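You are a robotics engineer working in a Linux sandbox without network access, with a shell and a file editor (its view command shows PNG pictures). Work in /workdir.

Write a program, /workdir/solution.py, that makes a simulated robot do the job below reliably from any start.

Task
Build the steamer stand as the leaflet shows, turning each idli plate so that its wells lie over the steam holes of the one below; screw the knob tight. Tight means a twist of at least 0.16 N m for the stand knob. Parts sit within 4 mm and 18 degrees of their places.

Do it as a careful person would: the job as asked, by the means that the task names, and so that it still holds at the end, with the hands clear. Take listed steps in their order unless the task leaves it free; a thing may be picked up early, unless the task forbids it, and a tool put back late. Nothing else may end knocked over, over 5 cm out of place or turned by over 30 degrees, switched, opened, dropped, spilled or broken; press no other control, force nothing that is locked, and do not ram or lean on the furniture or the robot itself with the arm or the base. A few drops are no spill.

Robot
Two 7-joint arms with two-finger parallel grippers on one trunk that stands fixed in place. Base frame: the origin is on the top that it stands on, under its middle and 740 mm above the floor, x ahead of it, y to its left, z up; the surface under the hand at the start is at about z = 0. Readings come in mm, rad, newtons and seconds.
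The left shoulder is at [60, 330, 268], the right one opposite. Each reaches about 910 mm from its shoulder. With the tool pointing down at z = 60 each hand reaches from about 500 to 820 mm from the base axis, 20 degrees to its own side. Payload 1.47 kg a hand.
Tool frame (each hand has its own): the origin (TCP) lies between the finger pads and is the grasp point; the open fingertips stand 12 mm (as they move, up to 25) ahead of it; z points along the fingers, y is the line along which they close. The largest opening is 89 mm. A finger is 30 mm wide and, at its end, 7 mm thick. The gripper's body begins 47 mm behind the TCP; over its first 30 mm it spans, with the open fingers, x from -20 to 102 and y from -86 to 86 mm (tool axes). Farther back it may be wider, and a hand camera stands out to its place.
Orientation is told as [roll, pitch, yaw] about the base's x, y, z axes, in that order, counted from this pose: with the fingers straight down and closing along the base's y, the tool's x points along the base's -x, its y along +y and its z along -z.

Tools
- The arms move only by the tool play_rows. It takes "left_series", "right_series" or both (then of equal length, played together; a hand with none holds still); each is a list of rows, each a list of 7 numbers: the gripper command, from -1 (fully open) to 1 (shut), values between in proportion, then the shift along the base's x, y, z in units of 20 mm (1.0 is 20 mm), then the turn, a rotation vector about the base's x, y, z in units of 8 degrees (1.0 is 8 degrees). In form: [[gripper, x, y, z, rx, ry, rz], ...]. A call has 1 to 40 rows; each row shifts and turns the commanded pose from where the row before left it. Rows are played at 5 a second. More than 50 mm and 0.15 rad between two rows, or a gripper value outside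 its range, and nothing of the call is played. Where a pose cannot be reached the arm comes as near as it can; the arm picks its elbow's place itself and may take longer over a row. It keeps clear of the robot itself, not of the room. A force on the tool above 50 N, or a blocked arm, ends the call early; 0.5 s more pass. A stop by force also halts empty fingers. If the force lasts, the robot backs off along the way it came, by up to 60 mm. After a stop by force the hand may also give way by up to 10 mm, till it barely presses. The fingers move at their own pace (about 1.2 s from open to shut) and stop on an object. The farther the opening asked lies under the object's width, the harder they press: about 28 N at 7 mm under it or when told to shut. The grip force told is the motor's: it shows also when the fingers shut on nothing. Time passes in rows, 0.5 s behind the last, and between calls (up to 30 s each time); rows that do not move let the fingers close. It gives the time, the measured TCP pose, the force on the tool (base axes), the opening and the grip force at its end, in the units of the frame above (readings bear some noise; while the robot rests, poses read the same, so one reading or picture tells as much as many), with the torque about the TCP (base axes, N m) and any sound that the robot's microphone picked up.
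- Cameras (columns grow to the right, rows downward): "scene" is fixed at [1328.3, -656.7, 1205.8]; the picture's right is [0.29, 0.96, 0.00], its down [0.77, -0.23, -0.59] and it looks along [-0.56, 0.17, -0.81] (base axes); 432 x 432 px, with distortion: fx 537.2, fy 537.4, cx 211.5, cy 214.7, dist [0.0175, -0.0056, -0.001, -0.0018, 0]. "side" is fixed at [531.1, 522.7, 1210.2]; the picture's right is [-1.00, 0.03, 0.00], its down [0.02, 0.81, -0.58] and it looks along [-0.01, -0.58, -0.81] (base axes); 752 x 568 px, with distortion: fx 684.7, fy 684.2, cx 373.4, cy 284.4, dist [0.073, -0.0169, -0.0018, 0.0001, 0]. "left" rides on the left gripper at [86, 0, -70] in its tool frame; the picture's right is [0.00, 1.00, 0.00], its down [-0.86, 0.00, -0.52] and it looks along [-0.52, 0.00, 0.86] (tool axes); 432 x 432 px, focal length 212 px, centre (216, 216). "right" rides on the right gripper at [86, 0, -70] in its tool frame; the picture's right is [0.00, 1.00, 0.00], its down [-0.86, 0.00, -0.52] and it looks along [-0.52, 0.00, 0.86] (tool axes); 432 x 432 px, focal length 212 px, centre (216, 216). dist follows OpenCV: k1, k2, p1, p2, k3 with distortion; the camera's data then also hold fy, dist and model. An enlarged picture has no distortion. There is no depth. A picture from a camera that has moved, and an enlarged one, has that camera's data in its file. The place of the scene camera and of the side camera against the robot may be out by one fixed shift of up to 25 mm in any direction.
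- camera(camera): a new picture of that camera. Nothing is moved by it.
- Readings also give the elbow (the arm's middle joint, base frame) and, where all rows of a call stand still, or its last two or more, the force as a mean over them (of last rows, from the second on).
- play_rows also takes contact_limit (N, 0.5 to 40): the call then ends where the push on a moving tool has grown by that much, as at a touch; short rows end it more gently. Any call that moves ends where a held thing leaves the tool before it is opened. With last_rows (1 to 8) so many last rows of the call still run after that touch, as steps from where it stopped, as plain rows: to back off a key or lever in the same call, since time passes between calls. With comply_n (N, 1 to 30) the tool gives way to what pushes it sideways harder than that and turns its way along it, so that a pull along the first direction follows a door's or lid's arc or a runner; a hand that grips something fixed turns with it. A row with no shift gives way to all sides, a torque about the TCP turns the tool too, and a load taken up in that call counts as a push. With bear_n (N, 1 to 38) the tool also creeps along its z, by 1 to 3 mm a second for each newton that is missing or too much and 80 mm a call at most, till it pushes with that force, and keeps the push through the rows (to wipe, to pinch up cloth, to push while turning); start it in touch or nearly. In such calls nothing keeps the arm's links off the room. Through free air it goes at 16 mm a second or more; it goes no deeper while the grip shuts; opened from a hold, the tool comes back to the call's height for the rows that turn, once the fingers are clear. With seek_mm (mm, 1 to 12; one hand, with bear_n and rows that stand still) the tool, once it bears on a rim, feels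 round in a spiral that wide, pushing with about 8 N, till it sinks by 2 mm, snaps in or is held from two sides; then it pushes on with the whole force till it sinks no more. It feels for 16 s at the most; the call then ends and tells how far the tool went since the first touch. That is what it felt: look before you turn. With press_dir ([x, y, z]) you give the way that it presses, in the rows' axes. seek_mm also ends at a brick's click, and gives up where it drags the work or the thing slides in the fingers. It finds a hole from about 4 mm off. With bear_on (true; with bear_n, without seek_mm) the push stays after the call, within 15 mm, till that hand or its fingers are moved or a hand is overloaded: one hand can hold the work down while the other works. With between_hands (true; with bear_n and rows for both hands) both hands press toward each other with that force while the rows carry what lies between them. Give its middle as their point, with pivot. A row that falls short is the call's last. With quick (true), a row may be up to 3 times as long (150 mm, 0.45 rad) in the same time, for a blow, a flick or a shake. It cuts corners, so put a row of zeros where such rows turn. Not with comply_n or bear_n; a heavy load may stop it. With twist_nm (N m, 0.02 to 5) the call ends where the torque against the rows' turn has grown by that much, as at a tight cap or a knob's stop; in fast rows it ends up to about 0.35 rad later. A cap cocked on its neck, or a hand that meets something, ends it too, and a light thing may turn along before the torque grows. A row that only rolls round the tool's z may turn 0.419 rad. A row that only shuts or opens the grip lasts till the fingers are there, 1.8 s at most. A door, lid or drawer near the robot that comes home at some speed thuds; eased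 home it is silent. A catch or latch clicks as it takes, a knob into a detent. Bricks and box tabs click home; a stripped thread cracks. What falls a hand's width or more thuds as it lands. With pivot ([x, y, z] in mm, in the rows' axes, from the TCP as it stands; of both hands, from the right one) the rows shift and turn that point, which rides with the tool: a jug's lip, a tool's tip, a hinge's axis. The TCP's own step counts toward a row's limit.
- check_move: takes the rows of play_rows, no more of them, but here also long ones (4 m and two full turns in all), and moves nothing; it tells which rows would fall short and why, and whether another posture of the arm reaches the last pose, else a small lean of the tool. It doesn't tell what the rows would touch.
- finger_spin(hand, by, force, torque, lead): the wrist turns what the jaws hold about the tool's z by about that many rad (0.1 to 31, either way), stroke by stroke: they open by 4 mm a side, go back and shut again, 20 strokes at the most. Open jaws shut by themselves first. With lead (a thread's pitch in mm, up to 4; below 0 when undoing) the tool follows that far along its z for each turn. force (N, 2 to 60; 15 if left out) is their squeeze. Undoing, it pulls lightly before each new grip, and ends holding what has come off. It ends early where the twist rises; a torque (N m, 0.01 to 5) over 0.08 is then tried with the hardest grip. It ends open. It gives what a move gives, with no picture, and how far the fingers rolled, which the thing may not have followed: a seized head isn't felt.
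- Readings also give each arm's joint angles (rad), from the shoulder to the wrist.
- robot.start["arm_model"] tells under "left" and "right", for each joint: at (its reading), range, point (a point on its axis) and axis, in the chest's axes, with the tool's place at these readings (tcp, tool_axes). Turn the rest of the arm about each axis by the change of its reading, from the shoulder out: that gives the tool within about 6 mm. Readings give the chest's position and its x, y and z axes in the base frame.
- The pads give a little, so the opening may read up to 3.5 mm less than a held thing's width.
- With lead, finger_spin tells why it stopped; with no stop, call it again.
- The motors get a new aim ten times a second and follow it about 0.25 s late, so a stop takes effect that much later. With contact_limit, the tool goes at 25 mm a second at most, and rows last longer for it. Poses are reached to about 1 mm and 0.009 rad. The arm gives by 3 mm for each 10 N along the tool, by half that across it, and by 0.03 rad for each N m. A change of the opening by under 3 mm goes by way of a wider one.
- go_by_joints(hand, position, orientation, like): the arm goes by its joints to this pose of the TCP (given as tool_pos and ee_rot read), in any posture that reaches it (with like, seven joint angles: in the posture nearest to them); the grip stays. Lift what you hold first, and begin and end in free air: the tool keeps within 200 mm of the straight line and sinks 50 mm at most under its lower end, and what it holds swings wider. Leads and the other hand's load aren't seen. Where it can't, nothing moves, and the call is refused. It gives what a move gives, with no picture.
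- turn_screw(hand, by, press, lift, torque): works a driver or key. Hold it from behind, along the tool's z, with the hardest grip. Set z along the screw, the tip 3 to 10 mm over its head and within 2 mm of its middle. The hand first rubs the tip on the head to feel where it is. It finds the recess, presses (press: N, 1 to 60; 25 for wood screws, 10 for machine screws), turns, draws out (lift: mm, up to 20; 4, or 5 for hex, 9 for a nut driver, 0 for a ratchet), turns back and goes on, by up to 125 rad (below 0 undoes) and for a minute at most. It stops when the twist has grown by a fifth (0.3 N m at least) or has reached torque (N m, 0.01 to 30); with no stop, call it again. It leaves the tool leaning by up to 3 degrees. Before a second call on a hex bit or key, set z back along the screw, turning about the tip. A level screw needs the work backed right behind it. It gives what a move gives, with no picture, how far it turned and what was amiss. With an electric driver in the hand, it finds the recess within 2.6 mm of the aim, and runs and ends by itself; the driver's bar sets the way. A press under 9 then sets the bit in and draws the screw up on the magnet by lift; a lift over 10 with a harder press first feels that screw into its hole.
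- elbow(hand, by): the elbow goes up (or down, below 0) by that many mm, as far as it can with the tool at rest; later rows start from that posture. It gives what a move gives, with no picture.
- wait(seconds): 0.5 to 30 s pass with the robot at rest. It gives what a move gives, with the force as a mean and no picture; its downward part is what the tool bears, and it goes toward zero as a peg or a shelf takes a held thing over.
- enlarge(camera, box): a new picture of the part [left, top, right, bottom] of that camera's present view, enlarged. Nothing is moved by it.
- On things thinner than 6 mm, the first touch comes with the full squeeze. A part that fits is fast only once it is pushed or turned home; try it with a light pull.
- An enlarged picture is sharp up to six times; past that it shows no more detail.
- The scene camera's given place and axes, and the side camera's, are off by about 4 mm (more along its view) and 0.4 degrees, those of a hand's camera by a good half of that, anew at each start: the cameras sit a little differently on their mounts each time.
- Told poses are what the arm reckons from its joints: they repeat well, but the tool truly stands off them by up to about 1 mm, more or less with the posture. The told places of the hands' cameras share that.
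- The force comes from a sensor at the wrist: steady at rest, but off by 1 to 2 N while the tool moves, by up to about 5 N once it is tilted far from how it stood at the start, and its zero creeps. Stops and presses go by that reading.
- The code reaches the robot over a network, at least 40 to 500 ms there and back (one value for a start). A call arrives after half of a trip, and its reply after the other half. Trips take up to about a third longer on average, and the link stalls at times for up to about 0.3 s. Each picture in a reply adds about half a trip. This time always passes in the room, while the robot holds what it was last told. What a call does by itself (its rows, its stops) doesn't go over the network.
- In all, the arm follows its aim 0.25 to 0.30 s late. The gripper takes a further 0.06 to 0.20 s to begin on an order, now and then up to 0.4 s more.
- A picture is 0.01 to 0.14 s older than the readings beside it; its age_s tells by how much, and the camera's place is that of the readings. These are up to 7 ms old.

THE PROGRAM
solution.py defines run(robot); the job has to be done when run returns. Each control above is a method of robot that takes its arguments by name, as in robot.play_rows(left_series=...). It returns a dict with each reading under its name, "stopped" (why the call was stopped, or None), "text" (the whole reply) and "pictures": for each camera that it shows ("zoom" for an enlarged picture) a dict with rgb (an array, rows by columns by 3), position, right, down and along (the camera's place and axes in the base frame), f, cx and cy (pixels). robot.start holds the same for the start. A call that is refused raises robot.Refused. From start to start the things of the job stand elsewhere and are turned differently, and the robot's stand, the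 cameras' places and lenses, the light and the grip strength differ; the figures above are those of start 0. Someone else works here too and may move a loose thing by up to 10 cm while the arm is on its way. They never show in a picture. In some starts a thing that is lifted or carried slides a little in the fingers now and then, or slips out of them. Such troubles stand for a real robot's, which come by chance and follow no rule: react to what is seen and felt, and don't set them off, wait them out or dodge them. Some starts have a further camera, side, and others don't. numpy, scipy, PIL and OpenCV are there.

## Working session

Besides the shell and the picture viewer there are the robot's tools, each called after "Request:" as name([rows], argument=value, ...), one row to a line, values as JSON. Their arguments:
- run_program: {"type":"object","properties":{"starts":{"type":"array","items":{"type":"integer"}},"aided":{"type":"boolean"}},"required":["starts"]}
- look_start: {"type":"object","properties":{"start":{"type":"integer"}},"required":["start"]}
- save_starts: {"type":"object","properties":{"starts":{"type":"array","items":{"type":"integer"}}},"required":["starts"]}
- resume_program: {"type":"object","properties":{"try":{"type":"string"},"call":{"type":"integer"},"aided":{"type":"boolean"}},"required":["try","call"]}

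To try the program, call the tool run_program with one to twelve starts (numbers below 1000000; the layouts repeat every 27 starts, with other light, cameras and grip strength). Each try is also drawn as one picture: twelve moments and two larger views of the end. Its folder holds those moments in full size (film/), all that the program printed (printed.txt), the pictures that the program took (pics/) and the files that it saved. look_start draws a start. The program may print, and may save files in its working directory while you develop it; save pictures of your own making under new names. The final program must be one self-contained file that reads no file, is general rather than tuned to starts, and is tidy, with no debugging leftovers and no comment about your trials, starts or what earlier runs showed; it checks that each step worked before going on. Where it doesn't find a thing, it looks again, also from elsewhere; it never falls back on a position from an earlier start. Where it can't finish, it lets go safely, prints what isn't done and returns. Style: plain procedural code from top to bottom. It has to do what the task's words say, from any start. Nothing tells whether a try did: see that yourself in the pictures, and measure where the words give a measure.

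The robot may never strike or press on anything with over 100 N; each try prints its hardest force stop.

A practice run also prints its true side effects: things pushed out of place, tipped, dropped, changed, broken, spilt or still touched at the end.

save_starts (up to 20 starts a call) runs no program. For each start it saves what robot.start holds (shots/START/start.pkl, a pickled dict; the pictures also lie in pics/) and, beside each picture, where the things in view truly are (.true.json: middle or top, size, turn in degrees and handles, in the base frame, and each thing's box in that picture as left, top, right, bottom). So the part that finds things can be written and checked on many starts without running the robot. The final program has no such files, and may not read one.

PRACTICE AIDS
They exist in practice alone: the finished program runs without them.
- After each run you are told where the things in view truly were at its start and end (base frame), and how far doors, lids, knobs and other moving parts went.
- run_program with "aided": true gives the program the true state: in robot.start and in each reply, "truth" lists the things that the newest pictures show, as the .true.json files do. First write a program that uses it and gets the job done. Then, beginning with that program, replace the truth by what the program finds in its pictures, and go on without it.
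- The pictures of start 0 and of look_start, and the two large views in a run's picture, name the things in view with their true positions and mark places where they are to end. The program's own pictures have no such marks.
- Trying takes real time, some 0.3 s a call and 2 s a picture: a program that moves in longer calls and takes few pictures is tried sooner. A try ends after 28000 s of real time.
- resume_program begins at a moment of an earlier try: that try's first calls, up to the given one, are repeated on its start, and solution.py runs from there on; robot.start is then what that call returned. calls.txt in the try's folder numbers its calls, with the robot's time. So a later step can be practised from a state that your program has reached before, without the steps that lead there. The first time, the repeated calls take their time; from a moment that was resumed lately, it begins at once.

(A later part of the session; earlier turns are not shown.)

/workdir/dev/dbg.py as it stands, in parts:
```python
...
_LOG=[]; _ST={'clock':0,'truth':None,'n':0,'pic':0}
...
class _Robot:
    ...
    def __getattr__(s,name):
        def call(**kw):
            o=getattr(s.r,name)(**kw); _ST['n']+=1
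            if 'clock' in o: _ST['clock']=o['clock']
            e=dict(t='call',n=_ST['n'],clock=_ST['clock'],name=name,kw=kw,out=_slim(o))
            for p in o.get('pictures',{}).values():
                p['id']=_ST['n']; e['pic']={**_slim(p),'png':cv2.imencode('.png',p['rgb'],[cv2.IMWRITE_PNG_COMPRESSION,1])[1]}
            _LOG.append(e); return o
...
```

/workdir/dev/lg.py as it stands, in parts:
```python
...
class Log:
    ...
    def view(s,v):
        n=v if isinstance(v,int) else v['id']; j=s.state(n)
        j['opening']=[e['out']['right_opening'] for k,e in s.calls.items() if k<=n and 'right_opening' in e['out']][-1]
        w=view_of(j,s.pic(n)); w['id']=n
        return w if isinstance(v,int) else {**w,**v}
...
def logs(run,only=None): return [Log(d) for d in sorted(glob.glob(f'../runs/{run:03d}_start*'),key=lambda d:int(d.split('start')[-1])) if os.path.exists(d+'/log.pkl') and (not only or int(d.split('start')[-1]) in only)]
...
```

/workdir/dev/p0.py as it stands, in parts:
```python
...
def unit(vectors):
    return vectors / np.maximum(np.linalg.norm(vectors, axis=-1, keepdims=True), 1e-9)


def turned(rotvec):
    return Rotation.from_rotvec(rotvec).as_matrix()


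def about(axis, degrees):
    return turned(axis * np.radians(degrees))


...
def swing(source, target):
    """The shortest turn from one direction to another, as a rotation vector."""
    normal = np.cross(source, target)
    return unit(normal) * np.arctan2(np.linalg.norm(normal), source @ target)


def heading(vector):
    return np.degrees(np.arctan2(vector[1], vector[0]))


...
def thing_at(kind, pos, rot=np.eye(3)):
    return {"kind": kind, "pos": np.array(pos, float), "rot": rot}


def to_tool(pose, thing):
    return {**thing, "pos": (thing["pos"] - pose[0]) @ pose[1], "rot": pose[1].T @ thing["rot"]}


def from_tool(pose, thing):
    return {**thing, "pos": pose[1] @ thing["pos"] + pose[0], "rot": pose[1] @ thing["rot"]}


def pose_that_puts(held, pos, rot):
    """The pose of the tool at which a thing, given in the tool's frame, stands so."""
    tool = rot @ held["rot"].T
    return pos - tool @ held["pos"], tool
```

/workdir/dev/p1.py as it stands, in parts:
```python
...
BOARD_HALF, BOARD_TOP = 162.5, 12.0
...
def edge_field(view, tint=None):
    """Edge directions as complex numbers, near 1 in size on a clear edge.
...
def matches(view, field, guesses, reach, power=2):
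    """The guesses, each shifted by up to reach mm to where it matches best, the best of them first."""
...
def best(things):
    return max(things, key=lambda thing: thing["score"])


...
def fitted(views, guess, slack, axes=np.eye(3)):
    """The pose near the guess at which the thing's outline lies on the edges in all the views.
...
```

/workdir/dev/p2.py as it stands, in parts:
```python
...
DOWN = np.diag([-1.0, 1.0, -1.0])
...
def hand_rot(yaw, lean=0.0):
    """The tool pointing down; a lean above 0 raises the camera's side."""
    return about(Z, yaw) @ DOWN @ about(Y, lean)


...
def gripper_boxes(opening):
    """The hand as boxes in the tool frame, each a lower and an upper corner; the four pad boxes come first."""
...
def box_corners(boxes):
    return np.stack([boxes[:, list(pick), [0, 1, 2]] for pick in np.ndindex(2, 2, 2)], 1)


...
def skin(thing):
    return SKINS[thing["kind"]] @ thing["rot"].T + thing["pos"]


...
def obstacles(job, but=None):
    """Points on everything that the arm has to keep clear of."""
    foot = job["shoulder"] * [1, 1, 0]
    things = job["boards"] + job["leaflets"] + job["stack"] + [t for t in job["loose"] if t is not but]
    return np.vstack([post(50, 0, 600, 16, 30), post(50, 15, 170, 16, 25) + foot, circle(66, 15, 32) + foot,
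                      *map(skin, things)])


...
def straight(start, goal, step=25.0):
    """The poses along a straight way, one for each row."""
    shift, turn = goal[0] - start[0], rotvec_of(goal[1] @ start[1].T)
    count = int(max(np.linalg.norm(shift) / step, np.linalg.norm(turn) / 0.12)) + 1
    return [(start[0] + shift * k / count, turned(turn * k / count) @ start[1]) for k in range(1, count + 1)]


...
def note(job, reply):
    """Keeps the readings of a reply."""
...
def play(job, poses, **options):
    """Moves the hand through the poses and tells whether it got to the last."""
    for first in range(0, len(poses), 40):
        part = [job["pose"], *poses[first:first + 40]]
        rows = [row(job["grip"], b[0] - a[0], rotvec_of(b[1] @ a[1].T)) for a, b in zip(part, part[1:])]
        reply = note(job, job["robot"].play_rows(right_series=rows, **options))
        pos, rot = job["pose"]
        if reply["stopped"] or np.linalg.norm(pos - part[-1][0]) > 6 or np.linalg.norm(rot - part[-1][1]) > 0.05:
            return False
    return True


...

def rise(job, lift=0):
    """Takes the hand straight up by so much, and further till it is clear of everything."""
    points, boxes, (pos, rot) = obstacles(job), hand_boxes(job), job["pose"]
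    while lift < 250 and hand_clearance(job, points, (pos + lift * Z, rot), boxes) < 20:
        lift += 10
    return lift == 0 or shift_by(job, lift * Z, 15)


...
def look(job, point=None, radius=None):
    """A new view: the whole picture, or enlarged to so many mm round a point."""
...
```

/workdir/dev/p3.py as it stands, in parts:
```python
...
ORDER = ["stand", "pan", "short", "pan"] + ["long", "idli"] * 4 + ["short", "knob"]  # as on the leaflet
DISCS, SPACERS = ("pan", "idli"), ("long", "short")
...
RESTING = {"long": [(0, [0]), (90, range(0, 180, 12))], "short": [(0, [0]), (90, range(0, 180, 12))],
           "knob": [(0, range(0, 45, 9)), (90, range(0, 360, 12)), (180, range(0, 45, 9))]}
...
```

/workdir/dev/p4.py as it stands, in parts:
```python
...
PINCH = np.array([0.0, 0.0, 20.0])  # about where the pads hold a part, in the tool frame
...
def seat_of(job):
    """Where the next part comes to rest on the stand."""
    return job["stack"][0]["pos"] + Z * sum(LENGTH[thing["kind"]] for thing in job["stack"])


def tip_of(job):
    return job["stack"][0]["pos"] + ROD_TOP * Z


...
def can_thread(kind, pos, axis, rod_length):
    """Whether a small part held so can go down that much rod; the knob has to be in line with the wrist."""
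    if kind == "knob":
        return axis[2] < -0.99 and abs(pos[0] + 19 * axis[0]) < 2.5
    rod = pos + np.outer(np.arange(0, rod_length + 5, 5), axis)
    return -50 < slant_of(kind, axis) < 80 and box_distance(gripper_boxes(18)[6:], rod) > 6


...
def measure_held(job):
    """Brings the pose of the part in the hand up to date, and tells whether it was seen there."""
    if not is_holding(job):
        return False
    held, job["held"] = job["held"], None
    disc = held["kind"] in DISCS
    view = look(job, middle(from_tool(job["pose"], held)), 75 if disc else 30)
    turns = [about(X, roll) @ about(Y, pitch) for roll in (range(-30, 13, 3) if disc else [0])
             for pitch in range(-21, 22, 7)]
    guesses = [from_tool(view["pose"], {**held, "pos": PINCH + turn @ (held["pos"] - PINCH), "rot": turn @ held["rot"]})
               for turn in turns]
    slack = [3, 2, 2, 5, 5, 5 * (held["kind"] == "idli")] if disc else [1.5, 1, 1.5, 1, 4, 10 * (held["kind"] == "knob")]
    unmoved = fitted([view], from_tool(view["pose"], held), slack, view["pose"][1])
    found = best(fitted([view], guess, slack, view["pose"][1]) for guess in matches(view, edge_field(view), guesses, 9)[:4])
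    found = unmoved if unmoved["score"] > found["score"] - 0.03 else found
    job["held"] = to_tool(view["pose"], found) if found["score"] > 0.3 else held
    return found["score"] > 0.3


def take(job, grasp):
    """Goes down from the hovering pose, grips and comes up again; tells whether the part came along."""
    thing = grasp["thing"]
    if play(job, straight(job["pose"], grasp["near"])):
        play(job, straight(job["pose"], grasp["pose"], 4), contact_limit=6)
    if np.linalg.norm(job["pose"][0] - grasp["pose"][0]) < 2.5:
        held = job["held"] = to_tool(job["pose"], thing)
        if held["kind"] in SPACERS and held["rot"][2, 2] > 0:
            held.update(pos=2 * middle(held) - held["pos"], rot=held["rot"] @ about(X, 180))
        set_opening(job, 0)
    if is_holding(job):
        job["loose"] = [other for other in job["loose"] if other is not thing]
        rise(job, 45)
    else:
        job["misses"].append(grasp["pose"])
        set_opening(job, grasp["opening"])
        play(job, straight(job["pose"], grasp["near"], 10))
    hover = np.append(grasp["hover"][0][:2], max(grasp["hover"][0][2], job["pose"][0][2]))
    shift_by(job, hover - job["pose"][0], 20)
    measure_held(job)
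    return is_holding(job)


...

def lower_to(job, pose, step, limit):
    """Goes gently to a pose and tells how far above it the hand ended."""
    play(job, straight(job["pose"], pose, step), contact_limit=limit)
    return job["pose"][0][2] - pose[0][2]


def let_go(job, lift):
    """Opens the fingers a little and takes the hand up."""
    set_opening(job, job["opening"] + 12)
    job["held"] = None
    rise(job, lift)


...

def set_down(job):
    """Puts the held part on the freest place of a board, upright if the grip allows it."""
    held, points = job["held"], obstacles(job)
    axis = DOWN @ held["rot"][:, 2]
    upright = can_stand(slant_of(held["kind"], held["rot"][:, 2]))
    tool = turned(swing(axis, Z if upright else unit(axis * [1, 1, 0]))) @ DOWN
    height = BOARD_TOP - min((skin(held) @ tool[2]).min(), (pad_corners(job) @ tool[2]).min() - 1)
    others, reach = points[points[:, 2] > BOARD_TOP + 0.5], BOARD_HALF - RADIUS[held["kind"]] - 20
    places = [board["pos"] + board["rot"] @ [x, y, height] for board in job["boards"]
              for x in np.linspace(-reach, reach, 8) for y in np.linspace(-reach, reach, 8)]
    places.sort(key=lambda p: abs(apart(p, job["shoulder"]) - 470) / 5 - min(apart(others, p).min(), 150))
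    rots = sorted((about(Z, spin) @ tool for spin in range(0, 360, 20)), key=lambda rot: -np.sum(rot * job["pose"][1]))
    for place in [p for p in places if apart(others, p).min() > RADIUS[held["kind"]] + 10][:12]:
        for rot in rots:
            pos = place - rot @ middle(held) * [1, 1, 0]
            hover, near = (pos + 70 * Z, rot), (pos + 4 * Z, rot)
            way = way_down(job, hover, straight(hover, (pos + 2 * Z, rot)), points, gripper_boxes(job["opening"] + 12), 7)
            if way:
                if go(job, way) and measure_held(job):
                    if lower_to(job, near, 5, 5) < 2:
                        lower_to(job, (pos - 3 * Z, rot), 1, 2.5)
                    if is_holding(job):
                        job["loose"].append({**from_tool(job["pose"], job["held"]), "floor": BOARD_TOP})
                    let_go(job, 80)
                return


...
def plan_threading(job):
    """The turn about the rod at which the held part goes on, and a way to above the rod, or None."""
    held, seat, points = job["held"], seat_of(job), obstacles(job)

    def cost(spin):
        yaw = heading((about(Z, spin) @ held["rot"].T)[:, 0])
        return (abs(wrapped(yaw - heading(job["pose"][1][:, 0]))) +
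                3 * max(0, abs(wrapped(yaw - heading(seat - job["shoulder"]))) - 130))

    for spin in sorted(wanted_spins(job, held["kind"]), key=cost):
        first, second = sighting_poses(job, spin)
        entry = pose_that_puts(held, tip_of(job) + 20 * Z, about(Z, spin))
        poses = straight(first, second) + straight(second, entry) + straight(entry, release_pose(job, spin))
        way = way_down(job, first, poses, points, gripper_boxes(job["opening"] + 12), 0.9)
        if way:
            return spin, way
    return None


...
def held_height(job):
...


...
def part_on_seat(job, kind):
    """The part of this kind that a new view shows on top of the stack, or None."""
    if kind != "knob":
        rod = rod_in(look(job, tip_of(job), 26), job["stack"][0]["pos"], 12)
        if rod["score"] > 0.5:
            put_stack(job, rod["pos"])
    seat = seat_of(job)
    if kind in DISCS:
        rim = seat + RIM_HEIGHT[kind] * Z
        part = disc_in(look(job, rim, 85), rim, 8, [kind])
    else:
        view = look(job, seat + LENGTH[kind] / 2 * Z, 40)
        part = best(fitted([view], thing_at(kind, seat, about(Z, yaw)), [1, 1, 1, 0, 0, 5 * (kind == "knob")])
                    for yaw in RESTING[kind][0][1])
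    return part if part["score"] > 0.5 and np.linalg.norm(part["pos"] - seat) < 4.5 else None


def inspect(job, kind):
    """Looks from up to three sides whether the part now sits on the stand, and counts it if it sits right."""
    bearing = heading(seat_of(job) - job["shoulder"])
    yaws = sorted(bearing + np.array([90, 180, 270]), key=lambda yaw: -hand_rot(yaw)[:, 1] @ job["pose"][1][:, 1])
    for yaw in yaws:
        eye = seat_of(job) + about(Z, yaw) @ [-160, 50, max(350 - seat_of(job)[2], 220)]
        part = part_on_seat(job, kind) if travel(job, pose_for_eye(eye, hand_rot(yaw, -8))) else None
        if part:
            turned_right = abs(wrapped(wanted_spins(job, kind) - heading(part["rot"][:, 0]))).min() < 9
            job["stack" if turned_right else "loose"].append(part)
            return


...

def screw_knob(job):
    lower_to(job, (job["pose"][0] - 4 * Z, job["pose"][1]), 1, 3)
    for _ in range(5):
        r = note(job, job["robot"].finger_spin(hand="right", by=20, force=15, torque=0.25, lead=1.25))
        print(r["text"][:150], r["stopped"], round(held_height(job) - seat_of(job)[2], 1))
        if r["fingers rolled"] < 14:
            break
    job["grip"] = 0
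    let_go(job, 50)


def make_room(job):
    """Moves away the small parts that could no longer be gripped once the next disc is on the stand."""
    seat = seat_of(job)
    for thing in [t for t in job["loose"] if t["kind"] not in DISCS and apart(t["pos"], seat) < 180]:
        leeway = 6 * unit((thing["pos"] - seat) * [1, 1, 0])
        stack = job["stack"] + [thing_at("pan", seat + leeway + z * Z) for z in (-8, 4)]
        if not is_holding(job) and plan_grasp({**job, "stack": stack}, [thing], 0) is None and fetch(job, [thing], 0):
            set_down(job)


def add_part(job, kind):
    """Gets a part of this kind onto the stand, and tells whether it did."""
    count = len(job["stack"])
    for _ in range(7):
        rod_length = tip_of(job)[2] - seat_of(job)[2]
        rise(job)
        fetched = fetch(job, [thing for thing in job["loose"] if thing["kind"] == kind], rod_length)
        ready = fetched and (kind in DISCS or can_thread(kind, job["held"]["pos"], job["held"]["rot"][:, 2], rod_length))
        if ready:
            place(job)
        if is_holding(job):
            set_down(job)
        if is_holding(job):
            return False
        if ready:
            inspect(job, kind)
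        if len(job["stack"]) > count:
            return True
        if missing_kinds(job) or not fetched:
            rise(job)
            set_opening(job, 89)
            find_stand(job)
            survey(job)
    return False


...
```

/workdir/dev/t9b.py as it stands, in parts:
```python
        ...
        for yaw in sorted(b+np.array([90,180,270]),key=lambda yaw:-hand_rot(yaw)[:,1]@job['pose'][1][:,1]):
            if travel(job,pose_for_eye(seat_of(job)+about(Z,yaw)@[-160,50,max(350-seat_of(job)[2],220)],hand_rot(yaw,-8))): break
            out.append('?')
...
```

View /workdir/view/a.png

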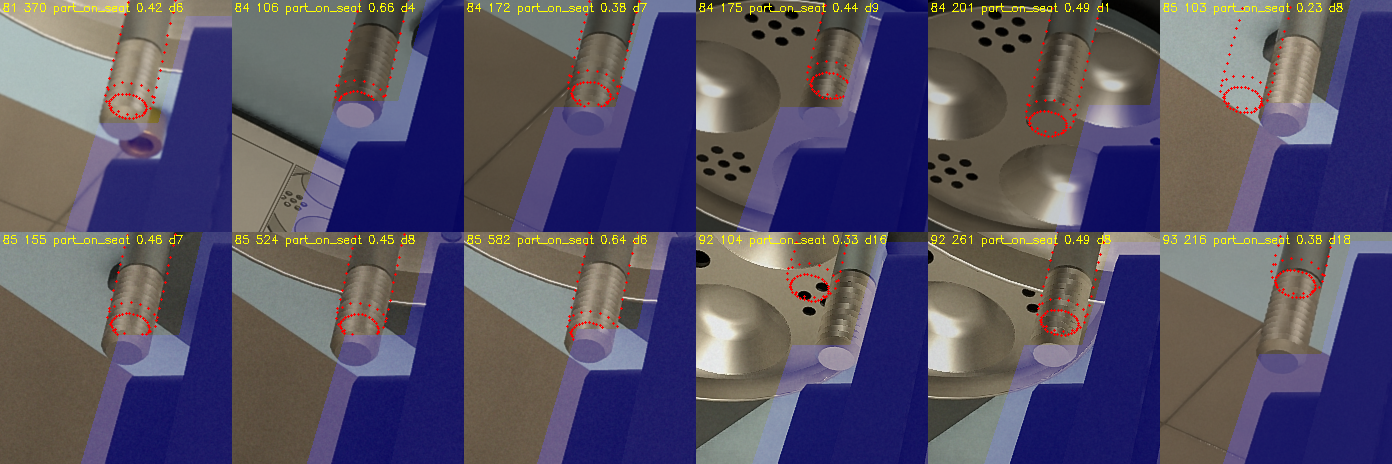

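```bash
cd /workdir/dev && python - <<'EOF'
s=open('p2.py').read()
s=s.replace('''    """Moves the hand through the poses and tells whether it got to the last."""
''','''    """Moves the hand through the poses, lets it settle and tells whether it got to the last."""
    poses = poses + poses[-1:]
''')
open('p2.py','w').write(s)
s=open('p4.py').read()
a=s.index('    turns = [about(X, roll) @ about(Y, pitch) for roll'); b=s.index('def take(')
s=s[:a]+'''    rolls, pitches = (range(-30, 13, 3), range(-21, 22, 7)) if disc else ([0], range(-15, 16, 5))
    guesses = [from_tool(view["pose"], {**held, "pos": PINCH + turn @ (held["pos"] - PINCH), "rot": turn @ held["rot"]})
               for turn in (about(X, roll) @ about(Y, pitch) for roll in rolls for pitch in pitches)]
    guesses = [from_tool(view["pose"], held), *matches(view, edge_field(view), guesses, 12)[:7]]
    slack = [3, 2, 2, 5, 5, 5 * (held["kind"] == "idli")] if disc else [1.5, 1, 1.5, 1, 3, 10 * (held["kind"] == "knob")]
    found = [to_tool(view["pose"], fitted([view], guess, slack, view["pose"][1])) for guess in guesses]
    # Seen from the side, a small part looks much alike at different pitches, so the smaller change is preferred.
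    found = max(found, key=lambda thing: thing["score"] - (0.1 if disc else 0.7) * np.linalg.norm(thing["rot"] - held["rot"]))
    job["held"] = found if found["score"] > 0.3 else held
    return found["score"] > 0.3


'''+s[b:]
s=s.replace('''    if play(job, straight(job["pose"], grasp["near"])):
        play(job, straight(job["pose"], grasp["pose"], 4), contact_limit=6)
    if np.linalg.norm(job["pose"][0] - grasp["pose"][0]) < 2.5:''','''    if play(job, straight(job["pose"], grasp["near"], 20)) and lower_to(job, grasp["pose"], 4, 6) < 2:''')
a=s.index('def lower_to'); b=s.index('def let_go'); lt=s[a:b]; s=s[:a]+s[b:]
s2=open('p2.py').read().replace('def rise(',lt+'def rise('); open('p2.py','w').write(s2)
a=s.index('    axis = DOWN @ held["rot"][:, 2]'); b=s.index('    others, reach = points[')
s=s[:a]+'''    tool, height = resting_grip(job)
'''+s[b:]
s=s.replace('[x, y, height] for board','[x, y, BOARD_TOP + height] for board')
s=s.replace('''def set_down(job):
    """Puts the held part on the freest place of a board, upright if the grip allows it."""''','''def resting_grip(job):
    """The tool's turn and height over the floor at which the held part rests: upright, if the hand allows it."""
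    axis = DOWN @ job["held"]["rot"][:, 2]
    for direction in (Z, unit(axis * [1, 1, 0])):
        tool = turned(swing(axis, direction)) @ DOWN
        part = -(skin(job["held"]) @ tool[2]).min()
        hand = 1.5 - (box_corners(gripper_boxes(job["opening"])) @ tool[2]).min()
        if hand < part + 4 or job["held"]["kind"] in DISCS:
            break
    return tool, max(part, hand)


def set_down(job):
    """Puts the held part on the freest place of a board."""''')
s=s.replace('''    held = job["held"]
    frame = about(Z, heading((about(Z, spin) @ held["rot"].T)[:, 0]))
    offsets = [(-20, -108, 32), (-90, -10, 32)] if held["kind"] in DISCS else [(-40, 45, 60), (-20, -35, 30)]
    return [pose_that_puts(held, tip_of(job) + frame @ offset, about(Z, spin)) for offset in offsets]''','''    held = job["held"]
    across = (about(Z, spin) @ held["rot"].T)[:, 1]
    back = 20 + 35 * max(0, held["rot"][0, 2])
    offsets = [(-20, -108, 32), (-90, -10, 32)] if held["kind"] in DISCS else [(-back - 20, 45, 60), (-back, -38, 30)]
    return [pose_that_puts(held, tip_of(job) + about(Z, heading(across) + 90) @ offset, about(Z, spin)) for offset in offsets]''')
s=s.replace('''        part = best(fitted([view], thing_at(kind, seat, about(Z, yaw)), [1, 1, 1, 0, 0, 5 * (kind == "knob")])
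                    for yaw in RESTING[kind][0][1])''','''        part = best(fitted([view], thing_at(kind, seat + z * Z, about(Z, yaw)), [1, 1, 1, 0, 0, 5 * (kind == "knob")])
                    for yaw in RESTING[kind][0][1] for z in (0, -1.5, 1.5))''')
s=s.replace('[-160, 50, max(350 - seat_of(job)[2], 220)]','[-130, 0, max(335 - seat_of(job)[2], 170)]').replace('hand_rot(yaw, -8)','hand_rot(yaw, -18)')
s=s.replace('''        ready = fetched and (kind in DISCS or can_thread(kind, job["held"]["pos"], job["held"]["rot"][:, 2], rod_length))
''','''        ready = fetched and plan_threading(job) is not None
''')
s=s.replace('''    held, seat, points = job["held"], seat_of(job), obstacles(job)

''','''    held, seat, points = job["held"], seat_of(job), obstacles(job)
    if held["kind"] == "knob" and not can_thread("knob", held["pos"], held["rot"][:, 2], 0):
        return None

''')
s=s.replace("return axis[2] < -0.99 and abs(pos[0] + 19 * axis[0]) < 2.5","return axis[2] < -0.995 and abs(pos[0] + 19 * axis[0]) < 2.5")
a=s.index('def screw_knob'); b=s.index('def make_room')
s=s[:a]+'''def screw_knob(job):
    lower_to(job, (job["pose"][0] - 4 * Z, job["pose"][1]), 1, 3)
    for _ in range(5):
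        r = note(job, job["robot"].finger_spin(hand="right", by=31, force=15, torque=0.25, lead=1.25))
        print([l for l in r["text"].split("\\n") if not l.startswith(("left", "chest", "right_j", "right_e"))], r["stopped"], round(held_height(job) - seat_of(job)[2], 1))
        look(job)
        if r["stopped"] and "minute" not in r["stopped"]:
            break
    job["grip"] = 0
    let_go(job, 50)


'''+s[b:]
open('p4.py','w').write(s)
s=open('t9b.py').read().replace('[-160,50,max(350-seat_of(job)[2],220)],hand_rot(yaw,-8)','[-130,0,max(335-seat_of(job)[2],170)],hand_rot(yaw,-18)'); open('t9b.py','w').write(s)
s=open('dbg.py').read().replace("o=getattr(s.r,name)(**kw); _ST['n']+=1","""_ST['n']+=1
            try: o=getattr(s.r,name)(**kw)
            except s.Refused as x: print(_ST['n'],'refused',name,str(x)[:150]); _LOG.append(dict(t='call',n=_ST['n'],clock=_ST['clock'],name=name,kw=kw,out={})); raise""")
open('dbg.py','w').write(s)
EOF
cat > res.py <<'EOF'
# res.py RUN START CALL [body.py]: writes rs.py, a run() that goes on from the job state logged at that call
from lg import *
import base64,zlib
L=logs(int(sys.argv[1]),[int(sys.argv[2])])[0]; n=int(sys.argv[3]); j=L.job([e for e in L.log if 'job' in e and e['n']==n][0]); j['lens']={**{k:j['lens'][k] for k in('f','cx','cy')},'rgb':[0]*432}
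body=open(sys.argv[4]).read() if sys.argv[4:] else '''    for kind in ORDER[len(job["stack"]):]:
        if not add_part(job, kind):
            return print("not done", kind)
'''
open('rs.py','w').write(f'''
def run(robot):
    import pickle,base64,zlib
    job=pickle.loads(zlib.decompress(base64.b64decode({base64.b64encode(zlib.compress(pickle.dumps(j)))!r}))); job["robot"]=robot; _ST["n"]={n}; _ST["job"]=job
'''+body)
EOF
sed -n 394,400p ../runs/012_start81/calls.txt | cut -c1-150; python tr.py 12 81 395 398; grep -n -i "refus" ../runs/012_start*/calls.txt | cut -c1-330 | head -5
```

```text
394 595.0 s go_by_joints
395 595.4 s enlarge
396 595.9 s enlarge
397 597.7 s play_rows
398 599.4 s go_by_joints
399 599.6 s enlarge
400 601.3 s play_rows
395 enlarge
  395 rod_in tip (501.0,-395.2,-1.2) tilt 0 s0.64 
396 enlarge
  396 disc_in idli (501.1,-395.0,154.8) tilt 0 s0.66 
  396 add_part False cpu85
  396 rise True 
  396 fetch True 
  396 plan_grasp long (429.7,-542.0,8.6) cost 162 open 31 lean 15 
397 598s play 1 (441.8,-453.2,314.3) F(0.4,-0.2,-0.5) o 30.8 
398 599s go_b  (437.5,-526.7,134.6) F(0.3,-0.2,0.0) o 30.8 
  398 look_again True 
```

```bash
cd /workdir/dev && wc -l p0.py p1.py p2.py p3.py p4.py && cat mk.sh res.py && cat p4.py
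```

```text
   83 p0.py
  225 p1.py
  364 p2.py
  206 p3.py
  467 p4.py
 1345 total
cd /workdir/dev; if [ "$1" = final ]; then cat p0.py p1.py p2.py p3.py p4.py > ../solution.py; else cat p0.py p1.py p2.py p3.py p4.py $1 dbg.py > ../solution.py; fi; python -m py_compile ../solution.py; wc -l ../solution.py
# res.py RUN START CALL [body.py]: writes rs.py, a run() that goes on from the job state logged at that call
from lg import *
import base64,zlib
L=logs(int(sys.argv[1]),[int(sys.argv[2])])[0]; n=int(sys.argv[3]); j=L.job([e for e in L.log if 'job' in e and e['n']==n][0]); j['lens']={**{k:j['lens'][k] for k in('f','cx','cy')},'rgb':[0]*432}
body=open(sys.argv[4]).read() if sys.argv[4:] else '''    for kind in ORDER[len(job["stack"]):]:
        if not add_part(job, kind):
            return print("not done", kind)
'''
open('rs.py','w').write(f'''
def run(robot):
    import pickle,base64,zlib
    job=pickle.loads(zlib.decompress(base64.b64decode({base64.b64encode(zlib.compress(pickle.dumps(j)))!r}))); job["robot"]=robot; _ST["n"]={n}; _ST["job"]=job
'''+body)

# ---------------------------------------------------------------- picking a part up

GRIPPED = {"pan": (1, 10), "idli": (1, 10), "long": (13, 21), "short": (13, 21), "knob": (28, 37)}  # the opening
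PINCH = np.array([0.0, 0.0, 20.0])  # about where the pads hold a part, in the tool frame
LEANS = (0, -15, -24, -32, -40, 25, 50, 57)


def seat_of(job):
    """Where the next part comes to rest on the stand."""
    return job["stack"][0]["pos"] + Z * sum(LENGTH[thing["kind"]] for thing in job["stack"])


def tip_of(job):
    return job["stack"][0]["pos"] + ROD_TOP * Z


def slant_of(kind, axis):
    """The lean of the tool at which a part with this axis, in the tool frame, stands upright."""
    return round(wrapped(np.degrees(np.arctan2(axis[0], -axis[2])), 180 if kind in SPACERS else 360))


def can_stand(slant):
    return -46 < slant < 60


def can_thread(kind, pos, axis, rod_length):
    """Whether a small part held so can go down that much rod; the knob has to be in line with the wrist."""
    if kind == "knob":
        return axis[2] < -0.995 and abs(pos[0] + 19 * axis[0]) < 2.5
    rod = pos + np.outer(np.arange(0, rod_length + 5, 5), axis)
    return -50 < slant_of(kind, axis) < 80 and box_distance(gripper_boxes(18)[6:], rod) > 6


@lru_cache(maxsize=None)
def holds(kind, lean, slant, rod_length):
    """Good places in the tool frame for the middle of a small part, with their costs.

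    There is one for each zone of the pads, so that the fingers can keep off things near by.
    """
    up, axis, length = Z @ hand_rot(0, lean), Z @ hand_rot(0, slant), LENGTH[kind]
    tip, chosen = fingertips(2 * RADIUS[kind]), {}
    corners = np.array([[15.5, 0, tip], [-15.5, 0, tip]])
    gripped = np.outer(np.arange(12 if kind == "knob" else 0.5, length) - length / 2, axis)
    for place in (np.array([x, 0.0, tip - depth]) for x in range(-14, 15, 2) for depth in range(-6, 18)):
        contact = np.sum((abs(place + gripped)[:, 0] < 14) & ((place + gripped)[:, 2] < tip - 2))
        height = ((corners - place) @ up).min() + (length / 2 if abs(up @ axis) > 0.6 else RADIUS[kind])
        overhang = max(0, 2.5 - length / 2 - ((corners - place) @ axis).min())
        if contact < 7 or height < 2:
            continue
        cost = (abs(lean) + abs(place[0])) / 4 + 1.5 * max(0, 14 - contact) + 2 * max(0, 4 - height)
        if all(can_thread(kind, place - a * length / 2, a, rod_length + 8) for a in (axis @ about(Y, -3), axis @ about(Y, 3))):
            cost += 2 * overhang
        else:
            cost += 50 + 2 * overhang if can_stand(slant) else 100  # it has to be set down and gripped anew
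        zone = height // 5, (place[0] + 3) // 6
        if zone not in chosen or cost < chosen[zone][0]:
            chosen[zone] = cost, place
    return list(chosen.values())


def side_grasps(thing, rod_length):
    """Ways to grip a small part across its hole. A lean lets the rod pass by the hand."""
    kind, axis = thing["kind"], thing["rot"][:, 2]
    if is_lying(thing):
        turns = [(abs(roll), about(axis, roll) @ about(Z, heading(axis) + yaw)) for yaw in (0, 180) for roll in (0, 11, -11)]
    else:
        turns = [(3 * (kind == "knob" and yaw % 45 > 0), about(Z, heading(thing["rot"][:, 0]) + 22.5 + yaw))
                 for yaw in range(0, 360, 15)]
    for lean in LEANS:
        for extra, turn in turns:
            rot = turn @ hand_rot(0, lean)
            for cost, place in holds(kind, lean, slant_of(kind, axis @ rot), round(rod_length)):
                for spare in (14, 8):
                    yield {"cost": cost + extra + 14 - spare, "pose": (middle(thing) - rot @ place, rot),
                           "opening": 2 * RADIUS[kind] + spare, "away": Z if extra < 5 else -rot[:, 2]}


def rim_grasps(thing):
    """Ways to pinch a disc's rim. A roll toward its middle lengthens the arm's reach."""
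    for roll in (8, 14, 20, 26, 31, 0) if thing["kind"] == "pan" else (0, 10):
        height, depth = (15, 9 - roll / 6) if thing["kind"] == "pan" else (6.5, 3.2 - roll / 10)
        for angle in range(0, 360, 12):
            frame = thing["rot"] @ about(Z, angle - heading(thing["rot"][:, 0]))
            rot = frame @ DOWN @ about(X, -roll)
            pos = thing["pos"] + frame @ [0, 2.8 - RADIUS[thing["kind"]], height] + rot[:, 2] * (depth - fingertips(5))
            yield {"cost": 1.5 * abs(roll - 8 * (thing["kind"] == "pan")), "pose": (pos, rot),
                   "opening": 22 - roll / 5, "away": -rot[:, 2]}


def plan_grasp(job, things, rod_length, turn_cost=0.04):
    """The best grasp of any of the things that the arm can get to, or None."""
    grasps, chosen = [], None
    for thing in things:
        points = obstacles(job, but=thing)
        # Things close to the stand go first, since the growing stack hems them in.
        wait = 0.7 * min(apart(thing["pos"], job["stack"][0]["pos"]), 170)
        for grasp in rim_grasps(thing) if thing["kind"] in DISCS else side_grasps(thing, rod_length):
            pos, rot = grasp["pose"]
            turn = np.degrees(np.arccos(np.clip((np.sum(rot * job["pose"][1]) - 1) / 2, -1, 1)))
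            strain = max(0, abs(apart(pos, job["shoulder"]) - 480) - 150) / 5
            failed = sum(np.linalg.norm(pos - other[0]) < 15 and np.sum(rot * other[1]) > 2.9 for other in job["misses"])
            grasps.append({**grasp, "thing": thing, "points": points,
                           "cost": grasp["cost"] + turn_cost * turn + strain + wait + 30 * failed})
    for grasp in sorted(grasps, key=lambda grasp: grasp["cost"]):
        if chosen and grasp["cost"] > chosen["cost"] - 1:
            break
        (pos, rot), boxes = grasp["pose"], gripper_boxes(grasp["opening"])
        gap = hand_clearance(job, grasp["points"], (pos, rot), boxes)
        grasp["cost"] += 0.4 * max(0, 12 - gap) ** 2
        if gap < 2.5 or (chosen and grasp["cost"] > chosen["cost"] - 1):
            continue
        near = pos + 30 * grasp["away"], rot
        hover = within_ring(job, near[0] + 75 * Z, 310, 900), rot
        way = way_down(job, hover, straight(hover, near) + straight(near, (pos, rot)), grasp.pop("points"), boxes, 2.5)
        if way:
            chosen = {**grasp, "near": near, "hover": hover, "way": way}
    return chosen


def look_again(job, thing):
    """Brings a thing's pose up to date from close by, and tells whether it is still about there."""
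    kind = thing["kind"]
    if kind in DISCS:
        rim = thing["pos"] + thing["rot"][:, 2] * RIM_HEIGHT[kind]
        view = look(job, rim, 85)
        found = best([disc_in(view, rim, 20, [kind]), fitted([view], thing, [4, 4, 4, 5, 5, 5 * (kind == "idli")])])
    else:
        view = look(job, middle(thing), 45)
        found = small_part_in(view, middle(thing), 12, thing["floor"], [kind])
        if found["score"] > 0.42:
            found = settled(job, view, found)
    if found["score"] > 0.42:
        thing.update(found)
    return found["score"] > 0.42


def is_holding(job):
    """Whether the fingers still have their part; forgets it if not."""
    if job["held"] is not None and not GRIPPED[job["held"]["kind"]][0] < job["opening"] < GRIPPED[job["held"]["kind"]][1]:
        job["held"] = None
    return job["held"] is not None


def measure_held(job):
    """Brings the pose of the part in the hand up to date, and tells whether it was seen there."""
    if not is_holding(job):
        return False
    held, job["held"] = job["held"], None
    disc = held["kind"] in DISCS
    view = look(job, middle(from_tool(job["pose"], held)), 75 if disc else 30)
    rolls, pitches = (range(-30, 13, 3), range(-21, 22, 7)) if disc else ([0], range(-15, 16, 5))
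    guesses = [from_tool(view["pose"], {**held, "pos": PINCH + turn @ (held["pos"] - PINCH), "rot": turn @ held["rot"]})
               for turn in (about(X, roll) @ about(Y, pitch) for roll in rolls for pitch in pitches)]
    guesses = [from_tool(view["pose"], held), *matches(view, edge_field(view), guesses, 12)[:7]]
    slack = [3, 2, 2, 5, 5, 5 * (held["kind"] == "idli")] if disc else [1.5, 1, 1.5, 1, 3, 10 * (held["kind"] == "knob")]
    found = [to_tool(view["pose"], fitted([view], guess, slack, view["pose"][1])) for guess in guesses]
    # Seen from the side, a small part looks much alike at different pitches, so the smaller change is preferred.
    found = max(found, key=lambda thing: thing["score"] - (0.1 if disc else 0.7) * np.linalg.norm(thing["rot"] - held["rot"]))
    job["held"] = found if found["score"] > 0.3 else held
    return found["score"] > 0.3


def take(job, grasp):
    """Goes down from the hovering pose, grips and comes up again; tells whether the part came along."""
    thing = grasp["thing"]
    if play(job, straight(job["pose"], grasp["near"], 20)) and lower_to(job, grasp["pose"], 4, 6) < 2:
        held = job["held"] = to_tool(job["pose"], thing)
        if held["kind"] in SPACERS and held["rot"][2, 2] > 0:
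            held.update(pos=2 * middle(held) - held["pos"], rot=held["rot"] @ about(X, 180))
        set_opening(job, 0)
    if is_holding(job):
        job["loose"] = [other for other in job["loose"] if other is not thing]
        rise(job, 45)
    else:
        job["misses"].append(grasp["pose"])
        set_opening(job, grasp["opening"])
        play(job, straight(job["pose"], grasp["near"], 10))
    hover = np.append(grasp["hover"][0][:2], max(grasp["hover"][0][2], job["pose"][0][2]))
    shift_by(job, hover - job["pose"][0], 20)
    measure_held(job)
    return is_holding(job)


def fetch(job, things, rod_length):
    """Picks up one of the things, if it can in a grip that lets it go down so much rod."""
    grasp = plan_grasp(job, things, rod_length)
    for _ in range(4):
        if grasp is None:
            break
        set_opening(job, grasp["opening"])
        if not (go(job, grasp["way"]) and look_again(job, grasp["thing"])):
            break
        opening, grasp = grasp["opening"], plan_grasp(job, [grasp["thing"]], rod_length, turn_cost=0.5)
        if grasp and len(straight(job["pose"], grasp["hover"], 10)) < 4:
            if grasp["opening"] != opening:
                set_opening(job, grasp["opening"])
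            return take(job, grasp)
    return False


# ---------------------------------------------------------------- putting a part down

def let_go(job, lift):
    """Opens the fingers a little and takes the hand up."""
    set_opening(job, job["opening"] + 12)
    job["held"] = None
    rise(job, lift)


def pad_corners(job):
    return box_corners(gripper_boxes(job["opening"])[:4]).reshape(-1, 3)


def resting_grip(job):
    """The tool's turn and height over the floor at which the held part rests: upright, if the hand allows it."""
    axis = DOWN @ job["held"]["rot"][:, 2]
    for direction in (Z, unit(axis * [1, 1, 0])):
        tool = turned(swing(axis, direction)) @ DOWN
        part = -(skin(job["held"]) @ tool[2]).min()
        hand = 1.5 - (box_corners(gripper_boxes(job["opening"])) @ tool[2]).min()
        if hand < part + 4 or job["held"]["kind"] in DISCS:
            break
    return tool, max(part, hand)


def set_down(job):
    """Puts the held part on the freest place of a board."""
    held, points = job["held"], obstacles(job)
    tool, height = resting_grip(job)
    others, reach = points[points[:, 2] > BOARD_TOP + 0.5], BOARD_HALF - RADIUS[held["kind"]] - 20
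    places = [board["pos"] + board["rot"] @ [x, y, BOARD_TOP + height] for board in job["boards"]
              for x in np.linspace(-reach, reach, 8) for y in np.linspace(-reach, reach, 8)]
    places.sort(key=lambda p: abs(apart(p, job["shoulder"]) - 470) / 5 - min(apart(others, p).min(), 150))
    rots = sorted((about(Z, spin) @ tool for spin in range(0, 360, 20)), key=lambda rot: -np.sum(rot * job["pose"][1]))
    for place in [p for p in places if apart(others, p).min() > RADIUS[held["kind"]] + 10][:12]:
        for rot in rots:
            pos = place - rot @ middle(held) * [1, 1, 0]
            hover, near = (pos + 70 * Z, rot), (pos + 4 * Z, rot)
            way = way_down(job, hover, straight(hover, (pos + 2 * Z, rot)), points, gripper_boxes(job["opening"] + 12), 7)
            if way:
                if go(job, way) and measure_held(job):
                    if lower_to(job, near, 5, 5) < 2:
                        lower_to(job, (pos - 3 * Z, rot), 1, 2.5)
                    if is_holding(job):
                        job["loose"].append({**from_tool(job["pose"], job["held"]), "floor": BOARD_TOP})
                    let_go(job, 80)
                return


def sighting_poses(job, spin):
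    """Two poses, turned as for threading, from which the camera sees the rod's tip past the held part."""
    held = job["held"]
    across = (about(Z, spin) @ held["rot"].T)[:, 1]
    back = 20 + 35 * max(0, held["rot"][0, 2])
    offsets = [(-20, -108, 32), (-90, -10, 32)] if held["kind"] in DISCS else [(-back - 20, 45, 60), (-back, -38, 30)]
    return [pose_that_puts(held, tip_of(job) + about(Z, heading(across) + 90) @ offset, about(Z, spin)) for offset in offsets]


def wanted_spins(job, kind):
    """The turns about the rod in which a part may go on: a plate's wells go over the steam holes below."""
    below = [thing for thing in job["stack"] if thing["kind"] == "idli"]
    if kind == "idli" and below:
        return heading(below[-1]["rot"][:, 0]) + np.array([60, 180, 300])
    return np.arange(0, 360, 15)


def release_pose(job, spin):
    """The pose in which the held part is on its seat, or as near as the hand can take it."""
    pos, rot = pose_that_puts(job["held"], seat_of(job), about(Z, spin))
    points, boxes = np.vstack([skin(thing) for thing in job["stack"][-2:]]), gripper_boxes(job["opening"] + 12)
    lift = max(0, 1 - ((pad_corners(job) - job["held"]["pos"]) @ rot[2]).min())
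    while lift < 20 and hand_clearance(job, points, (pos + lift * Z, rot), boxes[4:]) < 4:
        lift += 2
    return pos + lift * Z, rot


def plan_threading(job):
    """The turn about the rod at which the held part goes on, and a way to above the rod, or None."""
    held, seat, points = job["held"], seat_of(job), obstacles(job)
    if held["kind"] == "knob" and not can_thread("knob", held["pos"], held["rot"][:, 2], 0):
        return None

    def cost(spin):
        yaw = heading((about(Z, spin) @ held["rot"].T)[:, 0])
        return (abs(wrapped(yaw - heading(job["pose"][1][:, 0]))) +
                3 * max(0, abs(wrapped(yaw - heading(seat - job["shoulder"]))) - 130))

    for spin in sorted(wanted_spins(job, held["kind"]), key=cost):
        first, second = sighting_poses(job, spin)
        entry = pose_that_puts(held, tip_of(job) + 20 * Z, about(Z, spin))
        poses = straight(first, second) + straight(second, entry) + straight(entry, release_pose(job, spin))
        way = way_down(job, first, poses, points, gripper_boxes(job["opening"] + 12), 0.9)
        if way:
            return spin, way
    return None


def sight_rod(job, spin):
    """Measures the rod's tip from both sighting poses, and tells whether it was about where expected."""
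    views = []
    for index in range(2):
        if index and not play(job, straight(job["pose"], sighting_poses(job, spin)[index])):
            return False
        views.append(look(job, tip_of(job), 26))
        rod = rod_in(views[-1], job["stack"][0]["pos"], 12)
        if rod["score"] < 0.45:
            return False
    tip = point_at_height(views[1], project(views[1], rod["pos"] + ROD_TOP * Z), tip_of(job)[2])
    rod = fitted(views, {**rod, "pos": tip - ROD_TOP * Z}, [3, 3, 1, 0, 0, 0])
    if rod["score"] > 0.45:
        put_stack(job, rod["pos"])
    return rod["score"] > 0.45


def held_height(job):
    return from_tool(job["pose"], job["held"])["pos"][2]


def thread(job, spin, offset):
    """Feels the held part onto the rod's tip; backs off and tells so if it did not go on."""
    depth = 3.5 if job["held"]["kind"] == "knob" else 7
    pos, rot = pose_that_puts(job["held"], tip_of(job) + offset, about(Z, spin))
    if play(job, straight(job["pose"], (pos + 18 * Z, rot))) and lower_to(job, (pos + 3 * Z, rot), 4, 4) < 2:
        lower_to(job, (pos - depth * Z, rot), 1.2, 6)
        if measure_held(job) and held_height(job) < tip_of(job)[2] - 0.6 * depth:
            return True
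    rise(job, 15)
    return False


def slide_down(job, spin):
    """Takes the threaded part down the rod and lets it go on its seat; lifts it off again if it sticks."""
    pos, rot = job["pose"]
    end = pos + Z * (from_tool(release_pose(job, spin), job["held"])["pos"][2] - held_height(job))
    if lower_to(job, (end + 6 * Z, rot), 5, 8) < 3 and is_holding(job):
        lower_to(job, (end - 3 * Z, rot), 1, 2.5)
    seated = job["pose"][0][2] < end[2] + 2.5 or (measure_held(job) and held_height(job) < seat_of(job)[2] + 4)
    if seated or not is_holding(job):
        let_go(job, pos[2] + 35 - job["pose"][0][2])
    else:
        rise(job)


def place(job):
    """Tries to get the held part onto the rod and home, aiming a little aside once it has missed twice."""
    for offset in [np.zeros(3), np.zeros(3), *circle(1.8, 0, 4)]:
        plan = plan_threading(job) if is_holding(job) else None
        if plan is None:
            return
        spin, way = plan
        if not (go(job, way) and is_holding(job)):
            rise(job)
        elif sight_rod(job, spin):
            if measure_held(job) and thread(job, spin, offset):
                return screw_knob(job) if job["held"]["kind"] == "knob" else slide_down(job, spin)
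        elif is_holding(job):
            find_stand(job)


def part_on_seat(job, kind):
    """The part of this kind that a new view shows on top of the stack, or None."""
    if kind != "knob":
        rod = rod_in(look(job, tip_of(job), 26), job["stack"][0]["pos"], 12)
        if rod["score"] > 0.5:
            put_stack(job, rod["pos"])
    seat = seat_of(job)
    if kind in DISCS:
        rim = seat + RIM_HEIGHT[kind] * Z
        part = disc_in(look(job, rim, 85), rim, 8, [kind])
    else:
        view = look(job, seat + LENGTH[kind] / 2 * Z, 40)
        part = best(fitted([view], thing_at(kind, seat + z * Z, about(Z, yaw)), [1, 1, 1, 0, 0, 5 * (kind == "knob")])
                    for yaw in RESTING[kind][0][1] for z in (0, -1.5, 1.5))
    return part if part["score"] > 0.5 and np.linalg.norm(part["pos"] - seat) < 4.5 else None


def inspect(job, kind):
    """Looks from up to three sides whether the part now sits on the stand, and counts it if it sits right."""
    bearing = heading(seat_of(job) - job["shoulder"])
    yaws = sorted(bearing + np.array([90, 180, 270]), key=lambda yaw: -hand_rot(yaw)[:, 1] @ job["pose"][1][:, 1])
    for yaw in yaws:
        eye = seat_of(job) + about(Z, yaw) @ [-130, 0, max(335 - seat_of(job)[2], 170)]
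        part = part_on_seat(job, kind) if travel(job, pose_for_eye(eye, hand_rot(yaw, -18))) else None
        if part:
            turned_right = abs(wrapped(wanted_spins(job, kind) - heading(part["rot"][:, 0]))).min() < 9
            job["stack" if turned_right else "loose"].append(part)
            return


# ---------------------------------------------------------------- the job

def screw_knob(job):
    lower_to(job, (job["pose"][0] - 4 * Z, job["pose"][1]), 1, 3)
    for _ in range(5):
        r = note(job, job["robot"].finger_spin(hand="right", by=31, force=15, torque=0.25, lead=1.25))
        print([l for l in r["text"].split("\n") if not l.startswith(("left", "chest", "right_j", "right_e"))], r["stopped"], round(held_height(job) - seat_of(job)[2], 1))
        look(job)
        if r["stopped"] and "minute" not in r["stopped"]:
            break
    job["grip"] = 0
    let_go(job, 50)


def make_room(job):
    """Moves away the small parts that could no longer be gripped once the next disc is on the stand."""
    seat = seat_of(job)
    for thing in [t for t in job["loose"] if t["kind"] not in DISCS and apart(t["pos"], seat) < 180]:
        leeway = 6 * unit((thing["pos"] - seat) * [1, 1, 0])
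        stack = job["stack"] + [thing_at("pan", seat + leeway + z * Z) for z in (-8, 4)]
        if not is_holding(job) and plan_grasp({**job, "stack": stack}, [thing], 0) is None and fetch(job, [thing], 0):
            set_down(job)


def add_part(job, kind):
    """Gets a part of this kind onto the stand, and tells whether it did."""
    count = len(job["stack"])
    for _ in range(7):
        rod_length = tip_of(job)[2] - seat_of(job)[2]
        rise(job)
        fetched = fetch(job, [thing for thing in job["loose"] if thing["kind"] == kind], rod_length)
        ready = fetched and plan_threading(job) is not None
        if ready:
            place(job)
        if is_holding(job):
            set_down(job)
        if is_holding(job):
            return False
        if ready:
            inspect(job, kind)
        if len(job["stack"]) > count:
            return True
        if missing_kinds(job) or not fetched:
            rise(job)
            set_opening(job, 89)
            find_stand(job)
            survey(job)
    return False


def begin(robot):
    """Raises both hands, parks the left one and returns the state of the job."""
    job = {"robot": robot, "arm": arm_of(robot.start), "lens": robot.start["pictures"]["right"], "mount": np.zeros(6),
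           "grip": -1.0, "held": None, "boards": [], "leaflets": [], "loose": [], "stack": [], "misses": []}
    job["shoulder"] = job["arm"]["points"][0]
    left, right = np.array(robot.start["left_tool_pos"]), np.array(robot.start["right_tool_pos"])
    note(job, robot.play_rows(
        left_series=[row(-1, Z * (340 - left[2]) / 4)] * 4 + [row(-1, (380 - left) * [1, 1, 0] / 12, 0.05 * Z)] * 12,
        right_series=[row(-1, Z * (350 - right[2]) / 4)] * 4 + [row(-1)] * 12))
    return job


def run(robot):
    job = begin(robot)
    find_fixtures(job)
    if not any(find_stand(job) and calibrate(job) for _ in range(3)):
        return print("no stand")
    survey(job)
    for kind in ORDER[1:]:
        if kind in DISCS:
            make_room(job)
        if not add_part(job, kind):
            print("not done from", kind)
            break
    if is_holding(job):
        set_down(job)
    visit(job, VIEWPOINTS[0])
```

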